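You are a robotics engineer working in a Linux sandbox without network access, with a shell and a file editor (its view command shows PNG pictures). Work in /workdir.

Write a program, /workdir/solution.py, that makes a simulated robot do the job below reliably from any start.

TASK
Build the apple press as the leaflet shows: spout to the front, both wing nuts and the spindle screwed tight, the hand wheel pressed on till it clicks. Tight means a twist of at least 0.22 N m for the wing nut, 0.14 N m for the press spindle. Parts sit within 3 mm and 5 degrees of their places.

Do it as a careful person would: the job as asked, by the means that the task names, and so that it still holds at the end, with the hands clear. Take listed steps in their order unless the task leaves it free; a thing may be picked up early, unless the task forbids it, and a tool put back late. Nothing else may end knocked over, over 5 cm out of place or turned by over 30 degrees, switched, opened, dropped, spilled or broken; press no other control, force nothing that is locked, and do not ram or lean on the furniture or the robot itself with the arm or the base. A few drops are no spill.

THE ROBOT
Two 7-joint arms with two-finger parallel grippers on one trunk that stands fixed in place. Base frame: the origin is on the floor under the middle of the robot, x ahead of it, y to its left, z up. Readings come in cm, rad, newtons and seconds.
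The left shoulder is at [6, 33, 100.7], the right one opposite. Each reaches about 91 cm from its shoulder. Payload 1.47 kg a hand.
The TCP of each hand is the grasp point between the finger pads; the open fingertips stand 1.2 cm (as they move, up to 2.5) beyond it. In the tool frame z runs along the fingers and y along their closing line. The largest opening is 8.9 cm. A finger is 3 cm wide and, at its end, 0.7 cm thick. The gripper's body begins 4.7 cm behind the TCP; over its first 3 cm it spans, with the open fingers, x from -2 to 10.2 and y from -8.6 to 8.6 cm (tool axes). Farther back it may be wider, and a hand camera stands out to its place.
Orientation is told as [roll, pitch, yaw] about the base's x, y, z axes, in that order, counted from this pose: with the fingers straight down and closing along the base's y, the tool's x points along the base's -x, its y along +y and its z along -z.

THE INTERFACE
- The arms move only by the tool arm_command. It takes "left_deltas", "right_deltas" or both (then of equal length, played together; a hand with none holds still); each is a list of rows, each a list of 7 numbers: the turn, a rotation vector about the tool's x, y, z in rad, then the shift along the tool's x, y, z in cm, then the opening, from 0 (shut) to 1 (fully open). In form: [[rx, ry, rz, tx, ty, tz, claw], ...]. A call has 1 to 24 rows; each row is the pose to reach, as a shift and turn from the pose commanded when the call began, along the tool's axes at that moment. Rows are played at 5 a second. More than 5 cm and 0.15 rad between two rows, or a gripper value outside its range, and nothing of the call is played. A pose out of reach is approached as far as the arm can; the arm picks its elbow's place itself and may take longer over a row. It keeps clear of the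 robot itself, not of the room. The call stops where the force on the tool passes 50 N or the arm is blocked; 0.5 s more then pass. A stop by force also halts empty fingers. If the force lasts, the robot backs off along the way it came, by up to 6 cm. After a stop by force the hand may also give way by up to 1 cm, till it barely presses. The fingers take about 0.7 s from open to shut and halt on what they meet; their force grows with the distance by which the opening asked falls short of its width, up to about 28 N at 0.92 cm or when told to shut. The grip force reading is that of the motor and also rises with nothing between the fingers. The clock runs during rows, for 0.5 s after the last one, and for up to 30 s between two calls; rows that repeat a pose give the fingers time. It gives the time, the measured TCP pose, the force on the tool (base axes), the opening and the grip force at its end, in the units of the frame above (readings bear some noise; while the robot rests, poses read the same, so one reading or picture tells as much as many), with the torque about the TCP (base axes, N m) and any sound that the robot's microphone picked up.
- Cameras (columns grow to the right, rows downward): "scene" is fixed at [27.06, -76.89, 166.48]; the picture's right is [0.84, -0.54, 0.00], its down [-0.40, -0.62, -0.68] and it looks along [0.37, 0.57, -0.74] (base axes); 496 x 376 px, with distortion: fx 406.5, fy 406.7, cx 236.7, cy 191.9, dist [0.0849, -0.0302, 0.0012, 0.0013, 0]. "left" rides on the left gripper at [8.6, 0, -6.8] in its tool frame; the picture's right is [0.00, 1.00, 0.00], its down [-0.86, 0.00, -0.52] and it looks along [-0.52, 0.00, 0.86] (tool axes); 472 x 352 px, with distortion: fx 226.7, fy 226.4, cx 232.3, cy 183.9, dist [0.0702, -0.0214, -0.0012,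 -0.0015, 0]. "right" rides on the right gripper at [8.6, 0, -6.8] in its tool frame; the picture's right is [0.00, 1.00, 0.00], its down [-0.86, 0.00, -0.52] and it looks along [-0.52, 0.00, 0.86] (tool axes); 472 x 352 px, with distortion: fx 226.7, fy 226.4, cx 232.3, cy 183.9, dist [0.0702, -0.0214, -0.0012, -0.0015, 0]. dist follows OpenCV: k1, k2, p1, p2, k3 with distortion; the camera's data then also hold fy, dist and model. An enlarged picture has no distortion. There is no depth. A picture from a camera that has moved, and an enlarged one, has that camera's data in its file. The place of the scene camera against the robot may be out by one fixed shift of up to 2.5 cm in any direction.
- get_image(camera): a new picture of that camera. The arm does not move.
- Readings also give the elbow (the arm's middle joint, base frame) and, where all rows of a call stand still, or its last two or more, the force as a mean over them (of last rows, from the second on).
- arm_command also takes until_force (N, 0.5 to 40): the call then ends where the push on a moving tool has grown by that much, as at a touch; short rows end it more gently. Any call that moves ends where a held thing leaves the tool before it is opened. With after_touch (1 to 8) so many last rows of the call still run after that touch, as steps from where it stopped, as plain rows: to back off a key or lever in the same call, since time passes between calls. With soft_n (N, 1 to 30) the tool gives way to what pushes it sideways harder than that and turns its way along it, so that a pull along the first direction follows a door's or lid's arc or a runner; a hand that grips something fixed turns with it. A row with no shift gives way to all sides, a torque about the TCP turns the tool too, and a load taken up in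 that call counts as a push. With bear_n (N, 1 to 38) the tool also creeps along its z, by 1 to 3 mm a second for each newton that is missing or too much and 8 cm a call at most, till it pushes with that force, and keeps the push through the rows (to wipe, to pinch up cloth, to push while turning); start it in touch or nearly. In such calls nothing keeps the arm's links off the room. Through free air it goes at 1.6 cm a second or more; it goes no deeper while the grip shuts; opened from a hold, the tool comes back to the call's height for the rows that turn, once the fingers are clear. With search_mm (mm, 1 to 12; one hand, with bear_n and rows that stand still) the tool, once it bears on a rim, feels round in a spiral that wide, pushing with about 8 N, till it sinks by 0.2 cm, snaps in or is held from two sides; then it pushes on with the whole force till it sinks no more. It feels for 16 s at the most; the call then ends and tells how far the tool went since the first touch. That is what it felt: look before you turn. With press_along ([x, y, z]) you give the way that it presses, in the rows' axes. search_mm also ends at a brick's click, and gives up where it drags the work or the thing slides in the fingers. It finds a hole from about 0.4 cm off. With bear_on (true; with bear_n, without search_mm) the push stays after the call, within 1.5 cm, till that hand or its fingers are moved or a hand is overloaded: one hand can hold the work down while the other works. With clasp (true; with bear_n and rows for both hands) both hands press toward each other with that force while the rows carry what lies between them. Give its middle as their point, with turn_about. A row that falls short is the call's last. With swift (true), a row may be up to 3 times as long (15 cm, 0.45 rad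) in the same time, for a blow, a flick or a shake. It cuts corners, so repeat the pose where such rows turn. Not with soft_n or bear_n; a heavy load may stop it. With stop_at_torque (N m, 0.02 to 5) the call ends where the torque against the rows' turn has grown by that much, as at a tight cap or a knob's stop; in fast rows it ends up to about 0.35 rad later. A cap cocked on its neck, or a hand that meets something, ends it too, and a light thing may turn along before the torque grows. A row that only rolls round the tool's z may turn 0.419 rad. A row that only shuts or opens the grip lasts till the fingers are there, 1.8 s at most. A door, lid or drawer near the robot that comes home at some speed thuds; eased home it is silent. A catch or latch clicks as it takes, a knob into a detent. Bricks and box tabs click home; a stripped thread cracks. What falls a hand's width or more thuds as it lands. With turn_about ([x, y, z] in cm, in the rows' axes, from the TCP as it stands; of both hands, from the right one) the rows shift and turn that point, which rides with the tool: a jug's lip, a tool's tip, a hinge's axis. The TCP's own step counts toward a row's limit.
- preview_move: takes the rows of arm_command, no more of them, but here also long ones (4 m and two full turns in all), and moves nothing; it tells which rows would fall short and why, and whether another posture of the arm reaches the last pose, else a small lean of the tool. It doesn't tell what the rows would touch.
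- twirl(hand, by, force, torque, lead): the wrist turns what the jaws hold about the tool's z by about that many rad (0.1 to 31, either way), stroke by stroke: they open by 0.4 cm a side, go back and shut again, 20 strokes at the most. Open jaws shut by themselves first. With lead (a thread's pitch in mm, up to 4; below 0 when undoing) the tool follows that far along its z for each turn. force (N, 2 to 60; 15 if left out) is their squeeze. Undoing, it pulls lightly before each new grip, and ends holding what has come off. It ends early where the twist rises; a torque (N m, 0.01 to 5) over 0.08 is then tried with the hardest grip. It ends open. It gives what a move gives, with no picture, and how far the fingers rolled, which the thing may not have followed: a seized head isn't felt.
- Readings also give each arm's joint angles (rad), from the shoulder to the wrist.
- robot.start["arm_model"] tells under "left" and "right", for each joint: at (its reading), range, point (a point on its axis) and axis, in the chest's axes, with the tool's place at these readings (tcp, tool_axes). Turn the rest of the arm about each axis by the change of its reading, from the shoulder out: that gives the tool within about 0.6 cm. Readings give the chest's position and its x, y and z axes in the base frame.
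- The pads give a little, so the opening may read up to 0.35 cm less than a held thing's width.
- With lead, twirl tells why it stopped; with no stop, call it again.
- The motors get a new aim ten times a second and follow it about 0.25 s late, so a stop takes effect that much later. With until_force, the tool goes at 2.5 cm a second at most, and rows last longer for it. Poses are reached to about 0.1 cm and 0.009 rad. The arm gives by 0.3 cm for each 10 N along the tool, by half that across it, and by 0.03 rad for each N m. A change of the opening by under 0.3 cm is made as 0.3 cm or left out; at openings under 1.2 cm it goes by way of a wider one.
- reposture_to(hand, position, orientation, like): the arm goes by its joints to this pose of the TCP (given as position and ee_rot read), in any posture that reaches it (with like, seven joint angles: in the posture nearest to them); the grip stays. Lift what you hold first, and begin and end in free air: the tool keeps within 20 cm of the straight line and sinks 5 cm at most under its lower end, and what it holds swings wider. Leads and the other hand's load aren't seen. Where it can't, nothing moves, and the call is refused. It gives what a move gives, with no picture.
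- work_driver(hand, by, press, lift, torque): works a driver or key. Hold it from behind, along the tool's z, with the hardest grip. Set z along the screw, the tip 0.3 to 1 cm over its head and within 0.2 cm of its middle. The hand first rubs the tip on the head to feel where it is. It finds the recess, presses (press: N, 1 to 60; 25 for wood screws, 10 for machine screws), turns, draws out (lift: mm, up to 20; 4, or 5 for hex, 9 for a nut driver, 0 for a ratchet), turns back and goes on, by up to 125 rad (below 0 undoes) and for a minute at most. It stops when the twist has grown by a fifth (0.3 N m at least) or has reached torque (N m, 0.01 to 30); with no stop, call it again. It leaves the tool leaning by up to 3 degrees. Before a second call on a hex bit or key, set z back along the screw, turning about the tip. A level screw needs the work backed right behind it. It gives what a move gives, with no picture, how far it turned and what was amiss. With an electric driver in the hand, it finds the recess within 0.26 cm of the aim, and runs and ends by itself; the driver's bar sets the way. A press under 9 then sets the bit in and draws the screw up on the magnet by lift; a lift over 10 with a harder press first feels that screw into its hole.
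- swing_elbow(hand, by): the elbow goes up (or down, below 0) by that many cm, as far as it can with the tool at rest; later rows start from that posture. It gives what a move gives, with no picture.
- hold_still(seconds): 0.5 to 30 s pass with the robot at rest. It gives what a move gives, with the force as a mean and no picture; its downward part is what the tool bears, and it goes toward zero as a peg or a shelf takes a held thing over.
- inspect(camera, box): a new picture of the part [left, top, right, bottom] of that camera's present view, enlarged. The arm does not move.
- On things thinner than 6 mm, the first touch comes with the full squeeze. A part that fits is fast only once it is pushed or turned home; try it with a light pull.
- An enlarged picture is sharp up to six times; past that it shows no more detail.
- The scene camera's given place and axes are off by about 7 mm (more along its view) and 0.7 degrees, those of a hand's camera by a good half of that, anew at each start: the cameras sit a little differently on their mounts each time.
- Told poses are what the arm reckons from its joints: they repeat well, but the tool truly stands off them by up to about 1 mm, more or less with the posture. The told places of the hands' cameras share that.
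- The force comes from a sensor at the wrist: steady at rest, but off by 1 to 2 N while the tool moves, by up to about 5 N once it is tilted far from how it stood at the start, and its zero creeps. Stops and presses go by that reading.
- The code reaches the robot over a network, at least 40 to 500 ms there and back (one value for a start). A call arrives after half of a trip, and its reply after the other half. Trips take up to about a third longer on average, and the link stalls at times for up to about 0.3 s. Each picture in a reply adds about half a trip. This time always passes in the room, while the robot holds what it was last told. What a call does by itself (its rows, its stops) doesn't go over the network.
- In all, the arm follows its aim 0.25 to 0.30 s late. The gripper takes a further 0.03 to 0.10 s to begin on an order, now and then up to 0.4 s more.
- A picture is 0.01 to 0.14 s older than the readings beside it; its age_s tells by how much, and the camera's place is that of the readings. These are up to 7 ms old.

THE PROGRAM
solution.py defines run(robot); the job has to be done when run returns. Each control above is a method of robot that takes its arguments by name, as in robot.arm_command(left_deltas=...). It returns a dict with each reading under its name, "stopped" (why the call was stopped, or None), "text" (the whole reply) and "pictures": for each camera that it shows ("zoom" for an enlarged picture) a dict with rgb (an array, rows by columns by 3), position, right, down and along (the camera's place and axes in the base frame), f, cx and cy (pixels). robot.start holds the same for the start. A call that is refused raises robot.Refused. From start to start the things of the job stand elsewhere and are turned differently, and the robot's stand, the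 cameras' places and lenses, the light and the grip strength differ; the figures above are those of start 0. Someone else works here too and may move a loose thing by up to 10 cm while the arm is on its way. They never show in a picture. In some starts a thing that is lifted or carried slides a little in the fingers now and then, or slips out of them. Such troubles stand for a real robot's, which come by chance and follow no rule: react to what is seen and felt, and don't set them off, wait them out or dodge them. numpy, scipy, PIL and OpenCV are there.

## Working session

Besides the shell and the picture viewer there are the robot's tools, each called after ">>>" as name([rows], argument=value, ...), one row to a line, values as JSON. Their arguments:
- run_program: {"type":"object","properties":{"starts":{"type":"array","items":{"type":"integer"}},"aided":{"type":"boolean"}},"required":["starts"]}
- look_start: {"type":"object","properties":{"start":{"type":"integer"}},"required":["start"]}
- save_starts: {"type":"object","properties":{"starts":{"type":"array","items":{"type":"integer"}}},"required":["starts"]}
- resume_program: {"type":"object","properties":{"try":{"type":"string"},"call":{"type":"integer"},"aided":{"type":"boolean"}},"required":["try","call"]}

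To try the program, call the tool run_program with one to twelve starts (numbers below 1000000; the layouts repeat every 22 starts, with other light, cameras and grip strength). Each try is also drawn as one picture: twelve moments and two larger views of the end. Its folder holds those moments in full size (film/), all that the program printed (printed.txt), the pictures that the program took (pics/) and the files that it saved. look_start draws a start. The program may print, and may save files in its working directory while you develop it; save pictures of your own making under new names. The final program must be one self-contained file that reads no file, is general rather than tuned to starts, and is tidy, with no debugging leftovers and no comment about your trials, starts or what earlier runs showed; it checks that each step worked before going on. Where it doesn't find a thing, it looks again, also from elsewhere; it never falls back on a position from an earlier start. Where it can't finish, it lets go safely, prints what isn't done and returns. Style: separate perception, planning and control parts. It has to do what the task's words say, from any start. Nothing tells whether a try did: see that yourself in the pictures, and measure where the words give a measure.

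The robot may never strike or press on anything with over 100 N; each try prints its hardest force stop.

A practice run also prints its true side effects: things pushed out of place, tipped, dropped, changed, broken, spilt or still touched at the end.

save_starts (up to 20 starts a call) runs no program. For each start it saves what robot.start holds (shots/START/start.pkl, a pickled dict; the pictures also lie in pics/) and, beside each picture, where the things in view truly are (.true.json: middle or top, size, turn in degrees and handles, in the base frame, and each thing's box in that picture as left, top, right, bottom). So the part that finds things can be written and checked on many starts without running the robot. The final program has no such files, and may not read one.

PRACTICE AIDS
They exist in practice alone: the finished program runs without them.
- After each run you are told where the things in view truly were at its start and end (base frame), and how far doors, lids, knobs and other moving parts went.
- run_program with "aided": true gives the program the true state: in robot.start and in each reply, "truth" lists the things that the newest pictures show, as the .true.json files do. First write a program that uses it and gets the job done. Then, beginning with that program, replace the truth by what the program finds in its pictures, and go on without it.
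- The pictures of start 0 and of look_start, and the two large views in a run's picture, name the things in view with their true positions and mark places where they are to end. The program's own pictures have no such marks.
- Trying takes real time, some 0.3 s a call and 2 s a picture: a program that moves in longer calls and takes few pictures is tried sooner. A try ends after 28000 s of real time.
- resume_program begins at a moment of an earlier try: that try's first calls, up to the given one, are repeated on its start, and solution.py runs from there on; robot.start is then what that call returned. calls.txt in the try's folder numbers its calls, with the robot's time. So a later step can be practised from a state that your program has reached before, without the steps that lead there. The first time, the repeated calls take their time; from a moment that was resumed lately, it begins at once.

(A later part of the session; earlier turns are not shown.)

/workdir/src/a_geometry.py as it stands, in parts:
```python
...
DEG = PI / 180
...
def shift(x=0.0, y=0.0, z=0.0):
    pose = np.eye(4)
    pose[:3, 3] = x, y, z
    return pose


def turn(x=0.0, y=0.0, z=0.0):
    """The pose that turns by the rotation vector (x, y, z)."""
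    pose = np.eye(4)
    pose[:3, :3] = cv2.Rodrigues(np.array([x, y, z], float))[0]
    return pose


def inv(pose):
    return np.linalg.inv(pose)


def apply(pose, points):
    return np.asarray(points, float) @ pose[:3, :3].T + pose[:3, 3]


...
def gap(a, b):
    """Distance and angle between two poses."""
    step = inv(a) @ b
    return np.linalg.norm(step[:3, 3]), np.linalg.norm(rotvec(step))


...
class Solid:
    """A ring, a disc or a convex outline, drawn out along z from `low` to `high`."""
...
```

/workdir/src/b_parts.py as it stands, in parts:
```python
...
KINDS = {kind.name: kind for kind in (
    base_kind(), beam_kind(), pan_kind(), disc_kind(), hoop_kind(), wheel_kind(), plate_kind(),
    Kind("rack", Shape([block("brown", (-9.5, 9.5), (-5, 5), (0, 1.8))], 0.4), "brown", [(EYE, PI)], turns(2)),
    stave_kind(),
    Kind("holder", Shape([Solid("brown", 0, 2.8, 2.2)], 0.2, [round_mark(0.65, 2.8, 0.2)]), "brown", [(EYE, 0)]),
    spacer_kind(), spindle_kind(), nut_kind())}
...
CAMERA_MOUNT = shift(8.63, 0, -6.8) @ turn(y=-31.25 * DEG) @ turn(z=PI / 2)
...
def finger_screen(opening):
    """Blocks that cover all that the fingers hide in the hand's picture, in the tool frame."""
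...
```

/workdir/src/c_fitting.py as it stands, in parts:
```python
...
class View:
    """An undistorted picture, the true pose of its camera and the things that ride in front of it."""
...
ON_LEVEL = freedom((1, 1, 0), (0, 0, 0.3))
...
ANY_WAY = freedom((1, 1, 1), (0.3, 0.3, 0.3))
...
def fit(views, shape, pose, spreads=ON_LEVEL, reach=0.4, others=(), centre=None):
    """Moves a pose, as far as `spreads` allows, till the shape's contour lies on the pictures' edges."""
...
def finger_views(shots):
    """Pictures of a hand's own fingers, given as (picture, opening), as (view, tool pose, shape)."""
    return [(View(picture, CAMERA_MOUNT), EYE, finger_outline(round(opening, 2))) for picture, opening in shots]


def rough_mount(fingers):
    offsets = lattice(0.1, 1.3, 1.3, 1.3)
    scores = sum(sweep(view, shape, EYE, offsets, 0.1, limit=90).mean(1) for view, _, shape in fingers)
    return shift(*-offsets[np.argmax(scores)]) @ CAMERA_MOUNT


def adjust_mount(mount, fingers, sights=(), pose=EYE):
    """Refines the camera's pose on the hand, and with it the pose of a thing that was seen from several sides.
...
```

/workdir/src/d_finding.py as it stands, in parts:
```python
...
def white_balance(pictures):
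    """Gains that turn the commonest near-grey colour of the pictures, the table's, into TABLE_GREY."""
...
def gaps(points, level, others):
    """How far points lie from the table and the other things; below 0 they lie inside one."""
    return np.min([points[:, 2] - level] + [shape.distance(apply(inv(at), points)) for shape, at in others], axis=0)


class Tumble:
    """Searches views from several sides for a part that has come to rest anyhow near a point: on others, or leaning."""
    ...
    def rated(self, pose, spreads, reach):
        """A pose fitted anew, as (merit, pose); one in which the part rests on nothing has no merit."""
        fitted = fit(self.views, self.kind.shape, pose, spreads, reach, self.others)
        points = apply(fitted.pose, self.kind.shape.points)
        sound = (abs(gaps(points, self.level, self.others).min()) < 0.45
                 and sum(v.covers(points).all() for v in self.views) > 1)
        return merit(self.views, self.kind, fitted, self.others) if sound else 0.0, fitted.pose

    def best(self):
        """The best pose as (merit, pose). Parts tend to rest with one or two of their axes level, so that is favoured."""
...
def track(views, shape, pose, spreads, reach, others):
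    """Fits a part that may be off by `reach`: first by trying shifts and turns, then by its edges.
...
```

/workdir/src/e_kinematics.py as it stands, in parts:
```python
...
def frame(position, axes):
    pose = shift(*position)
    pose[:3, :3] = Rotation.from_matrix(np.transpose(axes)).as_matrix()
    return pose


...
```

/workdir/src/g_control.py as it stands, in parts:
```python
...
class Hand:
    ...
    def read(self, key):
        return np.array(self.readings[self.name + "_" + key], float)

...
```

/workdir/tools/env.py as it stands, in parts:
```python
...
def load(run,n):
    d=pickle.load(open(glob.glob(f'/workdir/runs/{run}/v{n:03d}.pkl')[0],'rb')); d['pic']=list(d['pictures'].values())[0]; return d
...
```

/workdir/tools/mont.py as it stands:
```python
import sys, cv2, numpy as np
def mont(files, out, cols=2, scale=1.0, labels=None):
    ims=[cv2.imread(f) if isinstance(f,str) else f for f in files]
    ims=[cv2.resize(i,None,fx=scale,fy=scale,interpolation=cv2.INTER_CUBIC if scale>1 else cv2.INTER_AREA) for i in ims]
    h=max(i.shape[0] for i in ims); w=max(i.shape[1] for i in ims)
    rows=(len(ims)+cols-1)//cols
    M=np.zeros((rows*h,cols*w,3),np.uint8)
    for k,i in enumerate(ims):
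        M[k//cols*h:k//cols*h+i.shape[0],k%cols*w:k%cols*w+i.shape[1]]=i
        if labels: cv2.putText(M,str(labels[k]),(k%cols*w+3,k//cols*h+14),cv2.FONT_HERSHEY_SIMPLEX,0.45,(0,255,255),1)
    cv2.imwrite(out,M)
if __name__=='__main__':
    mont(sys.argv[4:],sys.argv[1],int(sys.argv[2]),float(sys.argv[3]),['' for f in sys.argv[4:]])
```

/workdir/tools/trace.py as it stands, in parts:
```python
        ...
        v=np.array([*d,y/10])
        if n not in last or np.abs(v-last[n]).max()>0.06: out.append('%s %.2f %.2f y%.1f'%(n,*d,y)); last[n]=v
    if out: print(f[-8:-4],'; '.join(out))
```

```bash
cd /workdir && cat src/c_fitting.py; sed -n '/^class Hand/,/def follow/p' src/g_control.py
```

```text
# ======================================================================================
# Perception: fitting shapes to pictures
# ======================================================================================

TABLE_GREY = 150.0


def ramp(value, zero, one):
    return np.clip((value - zero) / (one - zero), 0, 1)


class View:
    """An undistorted picture, the true pose of its camera and the things that ride in front of it."""

    def __init__(self, picture, pose, riders=(), balance=1.0, distance=48.0):
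        self.rgb = np.asarray(picture["rgb"], np.float32) * np.float32(balance)
        self.f, self.centre = picture["f"], np.array([picture["cx"], picture["cy"]])
        self.size = np.array(self.rgb.shape[1::-1])
        self.riders, self.scale = list(riders), distance / self.f
        self.place(pose)
        self._smooth, self._flow, self._tints = {}, {}, {}

    def place(self, pose):
        self.pose, self.back, self.eye = pose, inv(pose), pose[:3, 3]

    def project(self, points):
        p = apply(self.back, points)
        return self.centre + self.f * p[..., :2] / np.maximum(p[..., 2:], 1e-3)

    def covers(self, points, border=4):
        pixels = self.project(points)
        return (pixels > border).all(-1) & (pixels < self.size - 1 - border).all(-1)

    def pixel_size(self, point):
        return max(apply(self.back, point)[2], 1.0) / self.f

    def smooth(self, blur):
        blur = max(0.8, round(2 * blur) / 2)
        if blur not in self._smooth:
            self._smooth[blur] = cv2.GaussianBlur(self.rgb, (0, 0), blur)
        return self._smooth[blur]

    def blurred(self, image, length, least=0.7):
        return cv2.GaussianBlur(image, (0, 0), max(least, length / self.scale))

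    def grown(self, image, length):
        """The picture with its bright parts grown, or shrunk, by a length in cm."""
        width = 1 + 2 * int(min(abs(length) / self.scale + 0.5, 20))
        return (cv2.dilate if length > 0 else cv2.erode)(image, np.ones((width, width), np.uint8))

    def flow(self, blur):
        """Per pixel, the doubled direction of the colour gradient: length 1 at an edge, 0 on a plain face."""
        blur = max(1.0, round(2 * blur) / 2)
        if blur not in self._flow:
            image = self.smooth(max(0.8, 0.5 * blur))
            dx, dy = (cv2.Sobel(image, cv2.CV_32F, *order, scale=0.125) for order in ((1, 0), (0, 1)))
            xx, yy, xy = (dx * dx).sum(2), (dy * dy).sum(2), (dx * dy).sum(2)
            faint = (4.0 / max(1.0, 0.5 * blur)) ** 2
            flow = np.dstack([xx - yy, 2 * xy]) / (xx + yy + faint)[..., None]
            self._flow[blur] = cv2.GaussianBlur(flow, (0, 0), 0.5 * blur)
        return self._flow[blur]

    def tint(self, colour):
        """Per pixel, from 0 to 1, how much it looks like a material."""
        if not self._tints:
            logs = np.log(self.smooth(1.0) / TABLE_GREY + 0.03)
            red, yellow, light = logs[..., 0] - logs[..., 1], logs[..., 1] - logs[..., 2], logs.mean(2)
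            grey = ramp(np.hypot(red, yellow), 0.2, 0.1)
            plain = np.log(self.rgb.mean(2) + 12)
            busy = self.blurred(np.abs(self.blurred(plain, 0.05) - self.blurred(plain, 0.14, 1.4)), 0.12)
            self._tints = {
                "table": grey * ramp(light, -0.9, -0.6),
                "blue": ramp(yellow, -0.06, -0.16),
                "steel": grey * ramp(busy - np.percentile(busy, 35), 0.005, 0.022),
                "green": ramp(red, -0.08, -0.2),
                "red": ramp(red, 0.25, 0.45) * ramp(red - 2 * yellow, 0, 0.25),
                "brown": ramp(red, 0.12, 0.25) * ramp(light, -0.1, -0.35) * ramp(yellow - red, 0.2, 0.0),
                "wood": (ramp(yellow, 0.08, 0.17) * ramp(yellow, 0.75, 0.55) * ramp(red, -0.05, 0.03)
                         * ramp(light, -0.8, -0.5) * (1 - ramp(red, 0.15, 0.28) * ramp(yellow - red, 0.1, 0.0))),
                "brass": ramp(yellow, 0.2, 0.4) * ramp(yellow - red, 0.1, 0.25)}
        return self._tints[colour]

    def in_sight(self, shape, pose, local, others):
        """Which of a shape's own points lie in the picture and are hidden by nothing."""
        points = apply(pose, local)
        seen = self.covers(points)
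        seen[seen] = ~shape.hides(local[seen], apply(inv(pose), self.eye))
        middle = apply(pose, shape.middle) - self.eye
        for other, at in itertools.chain(self.riders, others):
            to_other = apply(at, other.middle) - self.eye
            along = np.clip(to_other @ middle / (middle @ middle), 0, 1)
            if seen.any() and np.linalg.norm(to_other - along * middle) < other.extent + along * shape.extent:
                back = inv(at)
                seen[seen] = ~other.hides(apply(back, points[seen]), apply(back, self.eye))
        return seen

    def contour(self, shape, pose, others=(), limit=2000):
        """The visible outline and creases of a shape: points and tangents in the base frame."""
        rows = shape.edges
        sight = apply(inv(pose), self.eye) - rows[:, :3]
        a, b = (sight * rows[:, 6:9]).sum(1) > 0, (sight * rows[:, 9:12]).sum(1) > 0
        rows = thinned(rows[(a ^ b) | (a & (rows[:, 12] > 0))], limit)
        rows = moved_rows(pose, rows[self.in_sight(shape, pose, rows[:, :3], others), :6])
        return rows[:, :3], rows[:, 3:]

    def faces(self, kind, pose, others=(), limit=200):
        """Points on the visible faces of a part that have its main colour."""
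        shape = kind.shape
        facing = (unit(apply(inv(pose), self.eye) - shape.points) * shape.skin[:, 3:]).sum(1) > 0.25
        local = thinned(shape.points[facing & (shape.colours == kind.colour)], limit)
        return apply(pose, local[self.in_sight(shape, pose, local, others)])

    def silhouettes(self, bodies, colour=None):
        """1 where the picture shows one of the bodies, or a piece of them that has a given colour, else 0."""
        mask = np.zeros(self.size[::-1], np.uint8)
        for shape, pose in bodies:
            for solid in shape.solids:
                corners = apply(pose, solid.corners)
                if colour in (None, solid.colour) and apply(self.back, corners)[:, 2].min() > 2:
                    pixels = np.clip(self.project(corners), -4000, 4000).round().astype(np.int32)
                    cv2.fillConvexPoly(mask, cv2.convexHull(pixels), 1)
        return mask

    def surround(self, shape, pose, distance, limit=48):
        """Points that lie a distance outside a shape's outline in the picture."""
        lines, _ = cv2.findContours(self.grown(self.silhouettes([(shape, pose)]), distance), cv2.RETR_EXTERNAL,
                                    cv2.CHAIN_APPROX_NONE)
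        pixels = thinned(np.vstack([np.zeros((0, 2))] + [line[:, 0] for line in lines]), limit)
        depth = apply(self.back @ pose, shape.middle)[2]
        return apply(self.pose, depth * np.column_stack([(pixels - self.centre) / self.f, np.ones(len(pixels))]))

    def across(self, points, tangents):
        """Pixels of contour points and the unit normals of the contour there."""
        pixels = self.project(points)
        along = unit(self.project(points + 0.01 * tangents) - pixels)
        return pixels, along[:, ::-1] * (-1, 1)

    def nearest_edges(self, pixels, normals, reach):
        """Offset along each normal to the best edge within `reach` pixels, and that edge's strength (0 to 1)."""
        step = max(0.6, reach / 8)
        offsets = step * np.arange(-10, 11)
        image, along = self.smooth(0.6 * step), normals[:, ::-1] * (1, -1)
        line = pixels[:, None] + offsets[:, None] * normals[:, None]
        strips = [sample(image, line + side * max(1.5, step) * along[:, None]) for side in (-1, 0, 1)]
        profile = sum(strips) / 3
        slope = np.linalg.norm(profile[:, 2:] - profile[:, :-2], axis=2)
        askew = np.linalg.norm(strips[2] - strips[0], axis=2)[:, 2:-2] * step / max(1.5, step)
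        left, mid, right = slope[:, :-2], slope[:, 1:-1], slope[:, 2:]
        strength = mid / (mid + 8.0 + 2 * askew) * ((mid >= left) & (mid > right))
        best = np.argmax(strength * np.sqrt(np.sqrt(mid)) * np.exp(-(offsets[2:-2] / reach) ** 2), axis=1)
        pick = np.arange(len(pixels)), best
        fine = 0.5 * (left[pick] - right[pick]) / np.minimum(left[pick] - 2 * mid[pick] + right[pick], -1e-6)
        return offsets[2:-2][best] + step * np.clip(fine, -0.5, 0.5), strength[pick]

    def measure(self, shape, pose, reach, others, centre):
        """Per contour point: its miss (cm), its weight, and the miss's change with a small shift and turn."""
        points, tangents = self.contour(shape, pose, others)
        if len(points) < 3:
            return np.zeros(0), np.zeros(0), np.zeros((0, 6))
        pixels, normals = self.across(points, tangents)
        pixel = self.pixel_size(points.mean(0))
        offset, strength = self.nearest_edges(pixels, normals, max(2.0, reach / pixel))
        p = apply(self.back, points)
        plane = np.column_stack([normals, -(normals * p[:, :2]).sum(1) / p[:, 2]]) @ self.pose[:3, :3].T
        return offset * p[:, 2] / self.f, strength, np.hstack([plane, np.cross(points - centre, plane)])


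def sample(image, pixels):
    """The picture's values at pixels that are given in an array of any shape."""
    flat = np.asarray(pixels, np.float32).reshape(-1, 2)
    sheet = np.pad(flat, ((0, 256 - len(flat) % 256), (0, 0))).reshape(-1, 256, 2)
    values = cv2.remap(image, sheet, None, cv2.INTER_LINEAR, borderMode=cv2.BORDER_REPLICATE)
    return values.reshape((-1,) + image.shape[2:])[:len(flat)].reshape(pixels.shape[:-1] + image.shape[2:])


@dataclass
class Fit:
    pose: np.ndarray
    support: float
    count: int


def freedom(shifts, turns, axes=EYE):
    """How far a pose may be off: spreads of shift (cm) and turn (rad) along the axes of a frame."""
    spreads = np.zeros((6, 6))
    spreads[:3, :3], spreads[3:, 3:] = axes[:3, :3] * shifts, axes[:3, :3] * turns
    return spreads


ON_LEVEL = freedom((1, 1, 0), (0, 0, 0.3))
NEAR_LEVEL = freedom((1, 1, 0.05), (0, 0, 0.01))
AS_LEFT = freedom((1, 1, 0), (0, 0, 0.03))
NEAR_UPRIGHT = freedom((1, 1, 1), (0.02, 0.02, 0.3))
ANY_WAY = freedom((1, 1, 1), (0.3, 0.3, 0.3))
ON_AXIS = freedom((0.04, 0.04, 0.5), (0, 0, 0.3))


def reaches(first, last=0.06):
    return np.geomspace(max(first, last), last, 4 + int(2.5 * np.log2(max(first, last) / last)))


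def weigh(miss, strength, reach, pixel):
    scale = max(0.5 * reach, 0.7 * pixel)
    return strength ** 2 / (1 + (miss / scale) ** 2) ** 2 / (4 * scale) ** 2


def fit(views, shape, pose, spreads=ON_LEVEL, reach=0.4, others=(), centre=None):
    """Moves a pose, as far as `spreads` allows, till the shape's contour lies on the pictures' edges."""
    anchor = shape.middle if centre is None else centre
    total = np.zeros(6)
    for window in reaches(reach):
        middle = apply(pose, anchor)
        normal, pull = np.eye(6), -total
        for view in views:
            miss, strength, change = view.measure(shape, pose, window, others, middle)
            weight, change = weigh(miss, strength, window, view.pixel_size(middle)), change @ spreads
            normal += change.T @ (change * weight[:, None])
            pull += change.T @ (weight * miss)
        step = np.linalg.solve(normal, pull)
        total += step
        move = spreads @ step
        pose = shift(*move[:3]) @ about(middle, turn(*move[3:])) @ pose
    return Fit(pose, *support(views, shape, pose, others))


def support(views, shape, pose, others=(), fixed=(0, 0, 0)):
    """The share of the visible contour that lies on an edge, and the number of its points.

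    Points that tell only of the direction `fixed` do not count.
    """
    hits, count, middle = 0.0, 0.0, apply(pose, shape.middle)
    for view in views:
        miss, strength, change = view.measure(shape, pose, 0.08, others, middle)
        tolerance, weights = max(0.06, view.pixel_size(middle)), 1 - (unit(change[:, :3]) @ fixed) ** 2
        hits += (weights * np.clip(2.5 * strength - 0.5, 0, 1) * np.exp(-(miss / tolerance) ** 4)).sum()
        count += weights.sum()
    return hits / max(count, 8), count


def sweep(view, shape, pose, offsets, step, others=(), limit=150):
    """Per shift of a pose and per contour point, from -1 to 1, how well it follows an edge of the picture."""
    points, tangents = view.contour(shape, pose, others, limit)
    if len(points) < 8:
        return np.zeros((len(offsets), 1))
    _, normals = view.across(points, tangents)
    doubled = np.column_stack([normals[:, 0] ** 2 - normals[:, 1] ** 2, 2 * normals[:, 0] * normals[:, 1]])
    flow = view.flow(min(8.0, 0.8 * step / view.pixel_size(points.mean(0))))
    pixels = view.project(points + offsets[:, None])
    return (sample(flow, pixels) * doubled).sum(2) * ((pixels > 0) & (pixels < view.size)).all(2)


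def lattice(step, *halves):
    axes = [step * np.arange(-int(half / step), int(half / step) + 1) for half in halves]
    return np.stack(np.meshgrid(*axes, indexing="ij"), -1).reshape(-1, len(halves))


def finger_views(shots):
    """Pictures of a hand's own fingers, given as (picture, opening), as (view, tool pose, shape)."""
    return [(View(picture, CAMERA_MOUNT), EYE, finger_outline(round(opening, 2))) for picture, opening in shots]


def rough_mount(fingers):
    offsets = lattice(0.1, 1.3, 1.3, 1.3)
    scores = sum(sweep(view, shape, EYE, offsets, 0.1, limit=90).mean(1) for view, _, shape in fingers)
    return shift(*-offsets[np.argmax(scores)]) @ CAMERA_MOUNT


def adjust_mount(mount, fingers, sights=(), pose=EYE):
    """Refines the camera's pose on the hand, and with it the pose of a thing that was seen from several sides.

    `fingers` and `sights` are (view, tool pose, shape); the fingers' shape stands still in the tool frame.
    """
    spreads = np.zeros((12, 12))
    spreads[:6, :6], spreads[6:, 6:] = freedom((2, 2, 2), (0.05, 0.05, 0.05)), freedom((3, 3, 3), (0.003, 0.003, 1))
    total = np.zeros(12)
    for window in np.geomspace(0.15, 0.03, 14):
        normal, pull = np.eye(12), -total
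        for k, (view, tool, shape) in enumerate(list(fingers) + list(sights)):
            own = k < len(fingers)
            at, reach = (EYE, window) if own else (pose, 3 * window)
            view.place(tool @ mount)
            miss, strength, change = view.measure(shape, at, reach, (), at[:3, 3])
            about_tool = change[:, 3:] + np.cross(at[:3, 3] - tool[:3, 3], change[:, :3])
            change = np.hstack([-change[:, :3] @ tool[:3, :3], -about_tool @ tool[:3, :3], change * (not own)]) @ spreads
            weight = weigh(miss, strength, reach, view.pixel_size(at[:3, 3]))
            normal += change.T @ (change * weight[:, None])
            pull += change.T @ (weight * miss)
        step = np.linalg.solve(normal, pull)
        total += step
        move = spreads @ step
        mount = shift(*move[:3]) @ turn(*move[3:6]) @ mount
        pose = shift(*move[6:9]) @ about(pose[:3, 3], turn(*move[9:])) @ pose
    return mount, pose
class Hand:
    """One arm with its gripper and camera.

    `aim` is the pose last commanded, `load` the thing that the hand holds, `grasp` that thing's pose in it,
    `span` the opening with which it was taken, and `tare` the twist read just before the jaws shut.
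    """

    def __init__(self, robot, readings, sounds, name, arm):
        self.robot, self.readings, self.sounds, self.name, self.arm = robot, readings, sounds, name, arm
        self.lens = {key: value for key, value in robot.start["pictures"][name].items() if key != "rgb"}
        self.mount, self.balance = CAMERA_MOUNT, 1.0
        self.aim, self.claw = self.pose, 1.0
        self.load, self.grasp, self.span, self.tare = None, EYE, 0.0, 0.0
        self.rest = outward(40, 1.5 * arm.shoulder[1], 112, 25 * DEG)

    def read(self, key):
        return np.array(self.readings[self.name + "_" + key], float)

    @property
    def pose(self):
        return frame(self.read("position"), Rotation.from_euler("xyz", self.read("ee_rot")).as_matrix().T) @ DOWN

    @property
    def joints(self):
        return self.read("joint angles")

    @property
    def width(self):
        return float(self.read("grip_width"))

    @property
    def balls(self):
        return hand_with(self.width, (self.load.kind.shape, self.grasp) if self.load else None)

    def call(self, control, **arguments):
        """Calls a control of the robot and keeps its readings. Gives why it was stopped, or None."""
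        try:
            reply = getattr(self.robot, control)(**arguments)
        except self.robot.Refused as refusal:
            raise Trouble("%s was refused: %s" % (control, refusal))
        self.readings.update(reply)
        self.sounds.append(str(reply.get("heard", "")))
        if self.load:
            self.load.pose = self.pose @ self.grasp
            if "left the tool" in (reply["stopped"] or "") or self.width < 0.8 * self.span - 0.1:
                self.aim = self.pose
                raise Lost(self.load, "slipped")
        return reply["stopped"]

    def rows(self, steps, **guards):
        """Plays rows of (turn, shift), and rests at the last."""
        rows = [[*map(float, step), self.claw] for step in steps]
        return self.call("arm_command", **{self.name + "_deltas": rows + 2 * rows[-1:]}, **guards)

    def follow(self, poses, **guards):
```

```bash
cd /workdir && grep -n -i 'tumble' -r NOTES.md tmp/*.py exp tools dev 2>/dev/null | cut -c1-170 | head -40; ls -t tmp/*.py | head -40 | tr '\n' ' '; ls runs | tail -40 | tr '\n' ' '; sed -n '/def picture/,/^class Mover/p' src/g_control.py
```

```text
dev/hooks.py:156:_best = Tumble.best
dev/hooks.py:159:    say('tumble', self.kind.name, '%.2f' % value, ps(pose), apply(pose, self.kind.shape.middle), pose[2, :3], [(t['centre'], t['yaw'], t.get('tilt')) for
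dev/hooks.py:162:Tumble.best = best
tmp/wrap.py tmp/beam.py tmp/loop.py tmp/p46.py tmp/h49.py tmp/n44.py tmp/s2.py tmp/s1.py tmp/p.py tmp/n.py tmp/sp4.py tmp/sp5.py tmp/sp3.py tmp/sp2.py tmp/sp.py 034_start9 036_start9 037_start22 037_start23 037_start24 037_start28 040_start25 040_start26 040_start27 040_start29 040_start30 040_start32 041_start31 041_start33 041_start45 041_start47 042_start33 043_start33 043_start45 044_start31 045_start31 046_start31 047_start31 048_start31 049_start31 050_start31 051_start44 051_start46 051_start48 051_start49 052_start50 052_start51 052_start52 052_start53 053_start44 054_start44 055_start44 056_start12 056_start13 056_start14     def picture(self, box):
        return self.robot.inspect(camera=self.name, box=[int(side) for side in box])["pictures"]["zoom"]

    def view_of(self, picture, tool, opening, distance=48.0):
        return View(picture, tool @ self.mount, [(finger_screen(round(opening, 1)), tool)], self.balance, distance)

    def pixels(self, points):
        """Where points lie in the camera's whole, distorted picture."""
        p = apply(inv(self.pose @ self.mount), points)
        flat = np.clip(p[:, :2] / np.maximum(p[:, 2:], 1.0), -1.2, 1.2)
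        squares, (k1, k2) = (flat ** 2).sum(1, keepdims=True), self.lens["dist"][:2]
        return flat * (1 + k1 * squares + k2 * squares ** 2) * self.lens["f"] + (self.lens["cx"], self.lens["cy"])

    def look(self, points, margin=1.0):
        """An enlarged view that takes in the points, as far as the camera sees them."""
        pixels, size = self.pixels(points), np.array(self.robot.start["pictures"][self.name]["rgb"].shape[1::-1])
        distance = max(5.0, apply(inv(self.pose @ self.mount), np.mean(points, axis=0))[2])
        border = margin * self.lens["f"] / distance
        low, high = np.clip(pixels.min(0) - border, 0, size), np.clip(pixels.max(0) + border, 0, size)
        half = size * np.clip(((high - low) / size).max(), 1 / 6, 1) / 2
        centre = np.clip((low + high) / 2, half, size - half)
        return self.view_of(self.picture([*centre - half, *centre + half]), self.pose, self.width, distance)


class Mover:
```

```bash
cd /workdir && ls exp | tail -30 | tr '\n' ' '; grep -l -i 'tumble\|Heap\|Pile' exp/* 2>/dev/null; grep -l tumble runs/*/log.txt; grep -h tumble runs/*/log.txt | cut -c1-200 | head -30; sed -n 145,165p dev/hooks.py
cat > tools/rec.py <<'EOF'
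# rebuild calibrated views from the pictures of a plain run
exec(open('/workdir/tools/env.py').read())
def pics(run):
    d=glob.glob(f'/workdir/runs/{run}*')[0]; out={}
    for f in sorted(glob.glob(d+'/pics/*_zoom.json'),key=lambda f:int(os.path.basename(f).split('_')[0])):
        j=json.load(open(f)); j['file']=f[:-4]+'png'
        T=frame(j['position'],[j['right'],j['down'],j['along']]); u,_,w=np.linalg.svd(T[:3,:3]); T[:3,:3]=u@w; j['tool']=T@inv(CAMERA_MOUNT)
        out[int(os.path.basename(f).split('_')[0])]=j
    return out
def rgb(j):
    return dict(j,rgb=cv2.imread(j['file'])[:,:,::-1])
EOF
python3 - <<'EOF'
exec(open('/workdir/tools/rec.py').read())
P=pics('056_start14'); ks=list(P)
for k in ks[:34]: print(k,P[k]['position'],P[k]['f'],end=' | ')
EOF
```

```text
e1.py e2.py e3.py e4.py e5.py lib0.py runs/045_start31/log.txt
runs/046_start31/log.txt
runs/047_start31/log.txt
runs/048_start31/log.txt
runs/049_start31/log.txt
runs/050_start31/log.txt
runs/051_start44/log.txt
runs/051_start46/log.txt
runs/051_start48/log.txt
runs/052_start51/log.txt
runs/052_start53/log.txt
runs/053_start44/log.txt
runs/054_start44/log.txt
runs/055_start44/log.txt
[375] tumble stave 0.46 [53.78 17.95 76.17] y-10.0 t90.4 [53.128 14.253 76.148] [-0.008  1.    -0.006] [([63.8, -4.5, 0.4], -122.0, 90), ([60.0, 25.5, 77.4], 100.0, 90), ([59.7, 13.9, 77.4], -1.0, 90)
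[437] tumble stave 0.42 [50.44 12.68 76.06] y-99.2 t88.4 [54.139 12.073 76.158] [-0.07  -0.997  0.027] [([63.8, -4.5, 0.4], -122.0, 90), ([60.0, 25.5, 77.4], 100.0, 90), ([59.7, 13.9, 77.4], -1.0, 90)
[500] tumble stave 0.52 [51.06 12.57 76.13] y77.5 t90.4 [54.723 11.761 76.107] [-0.046  0.999 -0.007] [([63.8, -4.5, 0.4], -122.0, 90), ([60.0, 25.5, 77.4], 100.0, 90), ([59.7, 13.9, 77.4], -1.0, 90),
[296] tumble stave 0.90 [69.57 19.94 74.54] y109.5 t92.1 [73.104 21.192 74.403] [ 0.044  0.998 -0.036] [([73.1, 21.3, 74.4], 109.0, 90)]
[327] tumble stave 0.96 [58.73 18.34 76.39] y166.8 t90.0 [57.876 14.692 76.396] [-0.035 -0.999  0.   ] [([57.8, 14.8, 76.2], -13.0, 90), ([73.1, 21.3, 74.4], 109.0, 90)]
[349] tumble stave 0.97 [60.64 20.26 77.26] y82.4 t111.1 [64.111 19.796 75.908] [-0.004  0.933 -0.359] [([64.1, 19.9, 75.7], -98.0, 111), ([57.8, 14.8, 76.2], -13.0, 90), ([73.1, 21.3, 74.4], 109.0, 9
[475] tumble stave 0.80 [53.87 21.51 78.7 ] y-100.7 t109.3 [57.336 20.81  77.459] [ 0.039 -0.943 -0.33 ] [([54.0, 22.2, 78.3], -100.0, 13), ([65.3, -8.5, 79.1], 149.0, 69), ([57.9, 20.7, 77.3], -100.0
[298] tumble stave 0.77 [55.38  3.32 74.79] y-168.7 t76.4 [54.386  6.825 75.676] [-0.309  0.921  0.236] [([54.4, 6.9, 75.4], 14.0, 103)]
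[329] tumble stave 0.93 [59.16 17.34 77.56] y161.7 t90.1 [59.924 21.009 77.559] [ 1.     0.01  -0.001] [([59.9, 21.1, 77.4], 149.0, 90), ([54.4, 6.9, 75.4], 15.0, 103)]
[491] tumble stave 0.00 [0. 0. 0.] y0.0 t0.0 [0.   0.   3.75] [0. 0. 1.] [([59.6, 21.2, 77.4], 177.0, 90), ([69.6, 15.9, 77.8], -93.0, 180)]
[537] tumble stave 0.93 [58.16 15.6  76.39] y-162.2 t89.9 [57.009 19.172 76.399] [-0.216  0.976  0.002] [([57.0, 19.2, 76.2], 18.0, 90), ([68.8, -9.2, 80.0], 102.0, 180)]
[298] tumble stave 0.84 [58.14  3.34 75.74] y78.8 t71.4 [58.835  6.823 76.941] [-0.948  0.     0.319] [([58.8, 6.9, 76.7], 80.0, 109)]
[329] tumble stave 0.77 [67.92 16.5  74.67] y-77.7 t74.6 [64.393 15.728 75.666] [-0.001  0.964  0.266] [([64.3, 15.8, 75.5], -79.0, 105), ([58.8, 6.9, 76.7], 80.0, 109)]
[504] tumble stave 0.35 [56.78 10.71 76.52] y-11.1 t90.0 [57.498 14.394 76.523] [-0. -1.  0.] [([63.0, 15.4, 75.7], -98.0, 112), ([68.9, -9.3, 80.0], -78.0, 180)]
[562] tumble stave 0.23 [56.64  9.97 76.35] y3.0 t90.0 [56.445 13.71  76.356] [ 0. -1.  0.] [([63.0, 15.4, 75.7], -98.0, 112), ([68.9, -9.3, 80.0], -78.0, 180)]
[575] tumble stave 0.32 [56.68 18.97 76.27] y-10.2 t90.0 [56.017 15.283 76.274] [-0.  1.  0.] [([63.0, 15.4, 75.7], -98.0, 112), ([68.9, -9.3, 80.0], -78.0, 180)]
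[620] tumble stave 0.39 [58.76 20.28 76.72] y171.0 t90.2 [59.346 23.987 76.705] [ 0.008  1.    -0.003] [([63.0, 15.4, 75.7], -98.0, 112), ([68.9, -9.3, 80.0], -78.0, 180)]
[669] tumble stave 0.29 [57.78 25.13 76.41] y-9.9 t90.0 [57.136 21.438 76.414] [-0.  1.  0.] [([63.0, 15.4, 75.7], -98.0, 112), ([68.9, -9.3, 80.0], -78.0, 180)]
[726] tumble stave 0.29 [59.54 25.7  76.65] y-10.0 t90.0 [58.882 22.007 76.651] [-0.     1.    -0.001] [([63.0, 15.4, 75.7], -98.0, 112), ([68.9, -9.3, 80.0], -78.0, 180)]
[786] tumble stave 0.29 [57.08 10.44 76.59] y-176.4 t90.0 [56.842 14.18  76.586] [0. 1. 0.] [([63.0, 15.4, 75.7], -98.0, 112), ([68.9, -9.3, 80.0], -78.0, 180)]
[842] tumble stave 0.60 [59.73 28.07 76.05] y-10.1 t90.0 [59.071 24.378 76.049] [-0.  1.  0.] [([63.0, 15.4, 75.7], -98.0, 112), ([68.9, -9.3, 80.0], -78.0, 180)]
[895] tumble stave 0.38 [57.08 15.66 77.07] y-14.2 t81.4 [58.187 19.198 77.634] [-0.339 -0.929  0.15 ] [([63.0, 15.4, 75.7], -98.0, 112), ([68.9, -9.3, 80.0], -78.0, 180)]
[908] tumble stave 0.31 [57.95 23.65 76.63] y-10.2 t90.0 [57.286 19.955 76.628] [-0.  1.  0.] [([63.0, 15.4, 75.7], -98.0, 112), ([68.9, -9.3, 80.0], -78.0, 180)]
[298] tumble stave 0.78 [55.76 11.9  77.39] y169.4 t112.4 [55.131  8.49  75.961] [-0.001 -0.925 -0.381] [([55.1, 8.6, 75.7], -10.0, 112)]
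[329] tumble stave 0.87 [60.55 15.29 76.33] y-102.5 t74.0 [57.031 16.072 77.365] [-0.     0.961  0.276] [([53.2, 17.7, 78.4], -100.0, 13), ([57.0, 16.1, 77.3], -101.0, 71), ([55.1, 8.6, 75.7], -10.0, 
[383] tumble stave 0.22 [48.52 19.2  79.09] y70.8 t89.7 [52.062 17.965 79.115] [0.017 1.    0.006] [([53.2, 17.7, 78.4], -100.0, 13), ([57.0, 16.1, 77.3], -101.0, 71), ([55.1, 8.6, 75.7], -10.0, 112)]
[441] tumble stave 0.55 [52.64 16.12 79.44] y-31.2 t90.0 [53.468 19.781 79.44 ] [-1.    -0.002 -0.001] [([53.2, 17.7, 78.4], -100.0, 13), ([57.0, 16.1, 77.3], -101.0, 71), ([55.1, 8.6, 75.7], -10.0, 1
[502] tumble stave 0.57 [52.48 15.8  78.5 ] y-10.0 t90.0 [53.133 19.494 78.505] [-0.969 -0.248  0.   ] [([53.2, 17.7, 78.4], -100.0, 13), ([57.0, 16.1, 77.3], -101.0, 71), ([55.1, 8.6, 75.7], -10.0, 1
[651] tumble stave 0.92 [59.21 11.88 76.29] y-100.0 t90.1 [55.516 12.537 76.289] [-0.002  1.    -0.001] [([53.2, 18.0, 78.4], -101.0, 13), ([57.0, 16.2, 77.3], -101.0, 70), ([55.5, 12.6, 76.2], -100.0
[714] tumble stave 0.43 [53.93 20.56 78.79] y-131.4 t90.5 [52.799 16.983 78.755] [ 1.    -0.004 -0.008] [([53.2, 18.0, 78.4], -101.0, 13), ([57.0, 16.2, 77.3], -101.0, 70), ([55.5, 12.6, 76.2], -100.0
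Dev.troubles, MAX_TROUBLES, FIRST, LAST = 0, 6, None, None
def rel(base, t):
    p = true_place(t, Dev.scene); return '%s %s y%.1f' % (t.kind.name, np.round((inv(base.pose) @ t.pose)[:2, 3], 2), yaw_of(inv(p) @ t.pose) / DEG)
def true_rel(t):
    B, T = true_poses('base'), true_poses(t.kind.name)
    return np.round((inv(B[0][0]) @ T[0][0])[:2, 3], 2) if B and T else ''
def note_compare(s, r, base, things):
    overlay(Dev.view, bodies(s.scene.things), 'compare')
    return '; '.join('%s true %s' % (rel(base, t), true_rel(t)) for t in things)
wrapped(Lookout, 'compare', note_compare)
wrapped(Handler, 'nudge', lambda s, r, thing, hold, change: '%s %s w%.1f' % (thing.kind.name, hold.hand, hold.grip.site.width))
_best = Tumble.best
def best(self):
    value, pose = _best(self)
    say('tumble', self.kind.name, '%.2f' % value, ps(pose), apply(pose, self.kind.shape.middle), pose[2, :3], [(t['centre'], t['yaw'], t.get('tilt')) for t in Dev.truth or [] if self.kind.name in t['name'] and t.get('tilt')])
    for k, v in enumerate(self.views): overlay(v, [(self.kind.shape, pose)] + self.others, 'askew%d' % k)
    return value, pose
Tumble.best = best
10 [70.4, -57.96, 114.95] 516.4 | 14 [70.4, -57.96, 114.95] 402.5 | 17 [70.4, -57.96, 114.95] 290.4 | 24 [70.35, 32.0, 115.0] 516.4 | 28 [70.35, 32.0, 115.0] 402.5 | 31 [70.35, 32.0, 115.0] 290.4 | 34 [56.88, 46.97, 122.31] 332.2 | 35 [56.88, 46.97, 122.31] 572.0 | 36 [56.89, 46.97, 122.31] 577.1 | 41 [56.88, 21.05, 122.3] 332.2 | 42 [56.88, 21.05, 122.3] 572.0 | 43 [56.88, 21.05, 122.3] 577.1 | 54 [57.03, -6.06, 122.25] 332.2 | 55 [57.03, -6.05, 122.25] 572.0 | 56 [57.03, -6.05, 122.25] 577.1 | 58 [56.94, -32.96, 122.24] 332.2 | 59 [56.95, -32.95, 122.24] 572.0 | 60 [56.95, -32.95, 122.24] 577.1 | 65 [57.04, -60.02, 122.24] 332.2 | 66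 [57.04, -60.02, 122.24] 572.0 | 67 [57.04, -60.01, 122.24] 577.1 | 71 [60.68, -28.36, 106.81] 718.7 | 74 [60.45, -31.5, 106.77] 670.8 | 76 [78.49, -31.43, 111.62] 681.9 | 80 [69.12, -31.54, 110.37] 675.9 | 85 [62.92, -22.49, 106.74] 711.9 | 94 [68.01, 24.24, 109.99] 559.0 | 96 [65.14, 34.85, 106.41] 567.0 | 99 [76.8, 21.05, 111.21] 494.2 | 101 [59.82, 27.18, 106.49] 555.5 | 104 [61.11, 30.0, 106.43] 540.9 | 112 [65.84, -30.03, 111.09] 1003.6 | 115 [57.08, -36.0, 111.12] 1243.5 | 117 [57.45, -25.19, 110.82] 1223.4 | 
```

```bash
cd /workdir && cat > tmp/c14.py <<'EOF'
exec(open('/workdir/tools/rec.py').read())
P=pics('056_start14'); ks=list(P)
H={}
for name,fk,sk,ov,kind,pose in (('right',(10,14,17),(71,74,76,80,85),(54,58,65),'disc',shift(77.9,-31.5,74.0)@turn(z=-94*DEG)),('left',(24,28,31),(94,96,99,101,104),(34,41),'pan',shift(76.5,21.1,74.0)@turn(z=67*DEG)@shift(0,1.6))):
    fv=finger_views([(rgb(P[k]),w) for k,w in zip(fk,(1.78,4.88,8.88))])
    mount=adjust_mount(rough_mount(fv),fv)[0]; bal=white_balance([rgb(P[k]) for k in ov])
    sh=KINDS[kind].shape; sights=[]
    for k in sk:
        v=View(rgb(P[k]),P[k]['tool']@mount,[(finger_screen(8.9),P[k]['tool'])],bal,36)
        f=track([v],sh,pose,ON_LEVEL,1.5,()); print(k,round(f.support,2),f.pose[:3,3]); sights.append((v,P[k]['tool'],sh)); pose=f.pose
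    for _ in range(2): mount,pose=adjust_mount(mount,fv,sights,pose)
    print(name,pose[:3,3],(inv(CAMERA_MOUNT)@mount)[:3,3]); H[name]=mount,bal
pickle.dump(H,open('tmp/h14.pkl','wb'))
print([(k,P[k]['f']) for k in ks if k>216 and P[k]['f'] not in (332.2,572.0,577.1)])
EOF
python3 tmp/c14.py
```

```text
71 0.91 [ 77.791 -31.437  74.   ]
74 0.94 [ 77.979 -31.312  74.   ]
76 0.98 [ 78.205 -31.407  74.   ]
80 0.94 [ 78.018 -31.624  74.   ]
85 0.93 [ 78.15  -31.533  74.   ]
right [ 78.026 -31.461  73.935] [-0.148  0.198 -0.049]
94 0.8 [74.803 21.464 74.   ]
96 0.56 [75.064 21.439 74.   ]
99 0.83 [75.259 21.564 74.   ]
101 0.69 [75.115 21.907 74.   ]
104 0.74 [74.722 21.827 74.   ]
left [74.951 21.686 74.068] [0.14  0.098 0.029]
[(223, 318.8), (225, 345.4), (229, 343.7), (265, 338.1), (270, 307.1), (275, 308.2), (314, 394.6), (316, 383.3), (326, 383.5), (367, 346.4), (369, 345.1), (373, 345.4), (407, 339.4), (411, 305.8), (416, 308.2), (455, 392.7), (457, 383.3), (466, 383.5), (505, 345.0), (507, 345.1), (511, 344.0), (544, 339.4), (548, 305.9), (554, 308.2), (592, 394.6), (594, 383.3), (603, 383.5), (643, 346.4), (645, 345.1), (650, 345.4), (683, 338.1), (687, 307.0), (692, 307.1), (730, 392.7), (732, 383.3), (741, 385.3), (781, 346.4), (783, 345.1), (787, 344.0), (820, 339.4), (824, 307.1), (829, 308.2), (867, 392.7), (869, 385.2), (878, 383.5), (918, 345.0), (920, 345.1), (924, 344.0), (957, 338.1), (961, 305.9), (966, 307.1), (1004, 394.6), (1006, 385.2), (1015, 385.3), (1055, 345.1), (1057, 345.1), (1061, 345.4), (1094, 339.4), (1098, 307.0), (1103, 307.1), (1140, 394.6), (1142, 385.2), (1152, 383.5), (1191, 345.0), (1193, 346.6), (1197, 345.4), (1230, 338.1), (1234, 305.8), (1239, 308.2), (1277, 392.7), (1279, 385.2), (1288, 383.5), (1327, 346.4), (1329, 345.1), (1333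, 344.0), (1366, 339.4), (1370, 307.0), (1375, 308.2), (1413, 392.7), (1415, 383.3), (1424, 385.2)]
```

```bash
cd /workdir && cat > tmp/d14.py <<'EOF'
exec(open('/workdir/tools/rec.py').read())
P=pics('056_start14'); H=pickle.load(open('tmp/h14.pkl','rb')); LEVEL=74.0
base=shift(62.9,-7.0,LEVEL)@turn(z=-83*DEG)
T=[(223,225,229),(265,270,275),(314,316,326),(367,369,373),(407,411,416),(455,457,466)]
def mk(k,h): return View(rgb(P[k]),P[k]['tool']@H[h][0],[(finger_screen(8.9),P[k]['tool'])],H[h][1],36)
who={}
for tr in T:
    for k in tr:
        r={h:track([mk(k,h)],KINDS['base'].shape,base,ON_LEVEL,0.6,()) for h in H}
        who[k]=min(r,key=lambda h:gap(r[h].pose,base)[0]-r[h].support*0.3)
        print(k,who[k],[(h,round(f.support,2),f.pose[:2,3].round(2)) for h,f in r.items()])
pickle.dump((T,who),open('tmp/w14.pkl','wb'))
mont([P[k]['file'] for tr in T[1:4] for k in tr],'tmp/m.png',3,0.85,[(k,who[k]) for tr in T[1:4] for k in tr])
EOF
python3 tmp/d14.py
```

```text
223 left [('right', np.float64(0.56), array([63.02, -6.9 ])), ('left', np.float64(0.58), array([62.9 , -7.03]))]
225 left [('right', np.float64(0.68), array([62.97, -6.85])), ('left', np.float64(0.68), array([62.86, -7.03]))]
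229 right [('right', np.float64(0.61), array([63.08, -6.93])), ('left', np.float64(0.59), array([63.1 , -7.08]))]
265 left [('right', np.float64(0.54), array([62.89, -6.83])), ('left', np.float64(0.61), array([62.89, -7.03]))]
270 left [('right', np.float64(0.64), array([63.12, -6.9 ])), ('left', np.float64(0.64), array([62.9 , -6.99]))]
275 right [('right', np.float64(0.59), array([63.06, -7.  ])), ('left', np.float64(0.6), array([63.23, -7.13]))]
314 left [('right', np.float64(0.63), array([62.77, -6.87])), ('left', np.float64(0.63), array([62.89, -7.04]))]
316 left [('right', np.float64(0.53), array([62.98, -6.9 ])), ('left', np.float64(0.54), array([62.86, -7.03]))]
326 right [('right', np.float64(0.66), array([63.02, -6.91])), ('left', np.float64(0.67), array([63.06, -7.12]))]
367 right [('right', np.float64(0.62), array([63.1 , -6.95])), ('left', np.float64(0.61), array([63.08, -7.12]))]
369 right [('right', np.float64(0.61), array([63.08, -6.95])), ('left', np.float64(0.58), array([63.1 , -7.16]))]
373 left [('right', np.float64(0.67), array([62.96, -6.86])), ('left', np.float64(0.66), array([62.85, -7.05]))]
407 left [('right', np.float64(0.5), array([62.92, -6.9 ])), ('left', np.float64(0.59), array([62.88, -7.04]))]
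411 left [('right', np.float64(0.63), array([63.13, -6.88])), ('left', np.float64(0.64), array([62.92, -6.98]))]
416 right [('right', np.float64(0.58), array([63.04, -7.01])), ('left', np.float64(0.59), array([63.22, -7.13]))]
455 left [('right', np.float64(0.62), array([62.78, -6.86])), ('left', np.float64(0.62), array([62.9 , -7.04]))]
457 left [('right', np.float64(0.51), array([62.99, -6.86])), ('left', np.float64(0.54), array([62.88, -6.97]))]
466 right [('right', np.float64(0.66), array([63.03, -6.89])), ('left', np.float64(0.66), array([63.07, -7.09]))]
```

View /workdir/tmp/m.png

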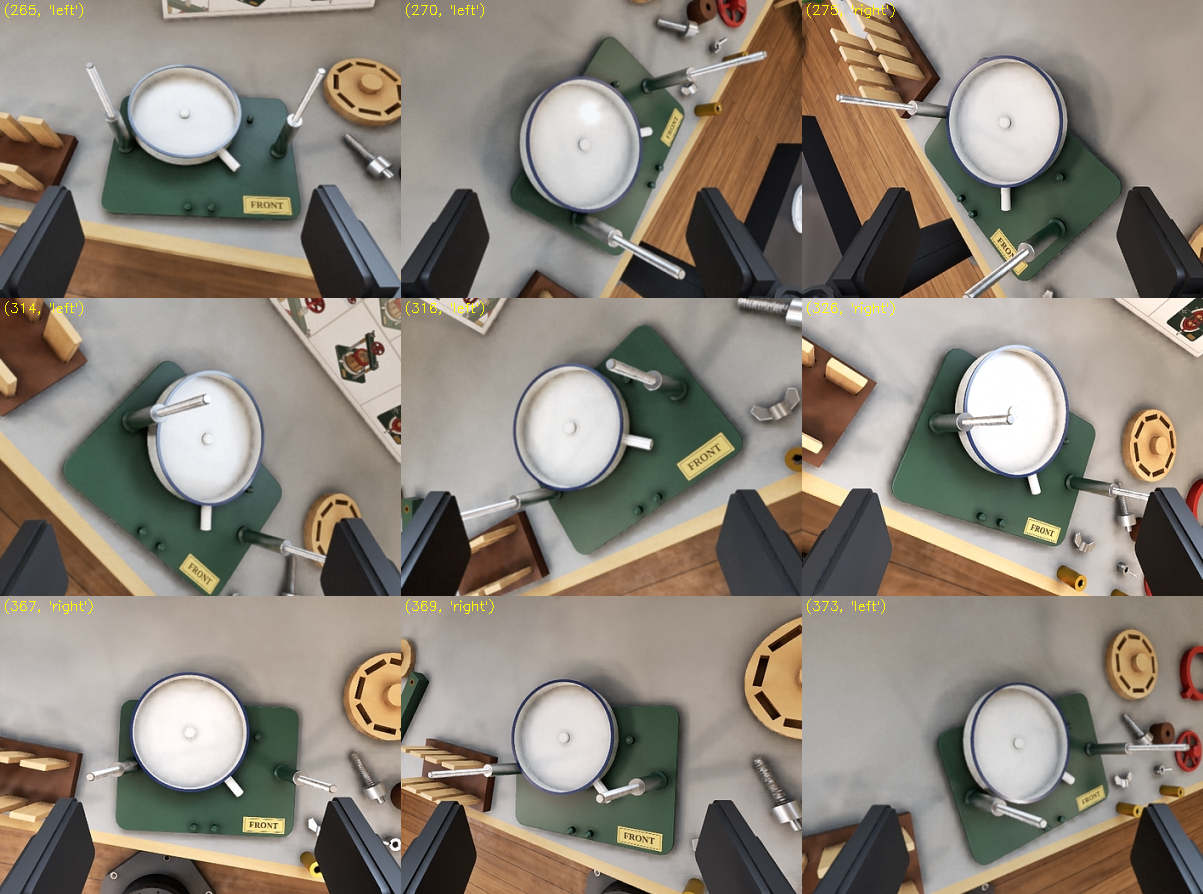

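```bash
cd /workdir && cat > tmp/e14.py <<'EOF'
exec(open('/workdir/tools/rec.py').read())
P=pics('056_start14'); H=pickle.load(open('tmp/h14.pkl','rb')); LEVEL=74.0; T,who=pickle.load(open('tmp/w14.pkl','rb'))
base=shift(62.9,-7.0,LEVEL)@turn(z=-83*DEG)
def mk(k): h=who[k]; return View(rgb(P[k]),P[k]['tool']@H[h][0],[(finger_screen(8.9),P[k]['tool'])],H[h][1],36)
others=[(KINDS['base'].shape,base),(KINDS['rack'].shape,shift(57.05,21.15,LEVEL)@turn(z=-91*DEG)),(KINDS['disc'].shape,shift(77.9,-31.5,LEVEL))]
table=Solid('table',0,200,outline=np.array([[49,-70],[110,-70],[110,60],[49,60.]]))
kind=KINDS['pan']
EOF
cat > tmp/f14.py <<'EOF'
exec(open('tmp/e14.py').read())
ims=[]
for tr in T:
    views=[mk(k) for k in tr]
    v=views[0]; point=v.eye+v.pose[:3,2]*(LEVEL-v.eye[2])/v.pose[2,2]
    point=np.array([66,-6,LEVEL])
    t=time.time(); tb=Tumble(views,kind,point,12,table,LEVEL,others); val,pose=tb.best()
    tp=shift(66.5,-5,76)@turn(z=-40*DEG)@shift(0,1.6)
    f=fit(views,kind.shape,tp,ANY_WAY,1.0,others); f=fit(views,kind.shape,f.pose,ANY_WAY,0.3,others)
    print(tr,'%.2f'%val,pose[:3,3],pose[2,:3],'%.0fs'%(time.time()-t),'| true',f.pose[:3,3],f.pose[2,:3],'%.2f %.2f'%(f.support,tb.rated(f.pose,ANY_WAY,0.12)[0]),gaps(apply(f.pose,kind.shape.points),LEVEL,others).min())
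    if len(ims)<9: ims+=[np.uint8(127+127*x)[...,None].repeat(3,2) for x in tb.votes]
mont(ims,'tmp/m.png',3,0.7)
EOF
python3 tmp/f14.py
```

```text
(223, 225, 229) 0.75 [67.514 -3.69  76.169] [-0.008  0.007  1.   ] 14s | true [67.506 -3.621 76.156] [-0.081  0.062  0.995] 0.70 0.82 0.04930335276305353
(265, 270, 275) 0.21 [52.841  1.67  78.488] [-0.3    0.002  0.954] 14s | true [67.561 -3.574 76.049] [-0.084  0.072  0.994] 0.69 0.78 -0.1229166763530225
(314, 316, 326) 0.67 [67.638 -3.5   76.25 ] [-0.008  0.075  0.997] 14s | true [67.588 -3.579 76.034] [-0.09   0.054  0.994] 0.62 0.82 -0.09812214537104413
(367, 369, 373) 0.55 [67.604 -3.943 81.046] [ 0.    -0.004 -1.   ] 13s | true [67.726 -3.561 76.126] [-0.085  0.066  0.994] 0.72 0.84 -0.020701777552653233
(407, 411, 416) 0.12 [54.013 -1.521 77.161] [0.016 0.007 1.   ] 15s | true [67.568 -3.572 76.05 ] [-0.084  0.069  0.994] 0.70 0.79 -0.11326385560106988
(455, 457, 466) 0.82 [67.47  -3.61  76.154] [-0.092  0.063  0.994] 14s | true [67.595 -3.55  76.036] [-0.088  0.061  0.994] 0.64 0.82 -0.11337019458441322
```

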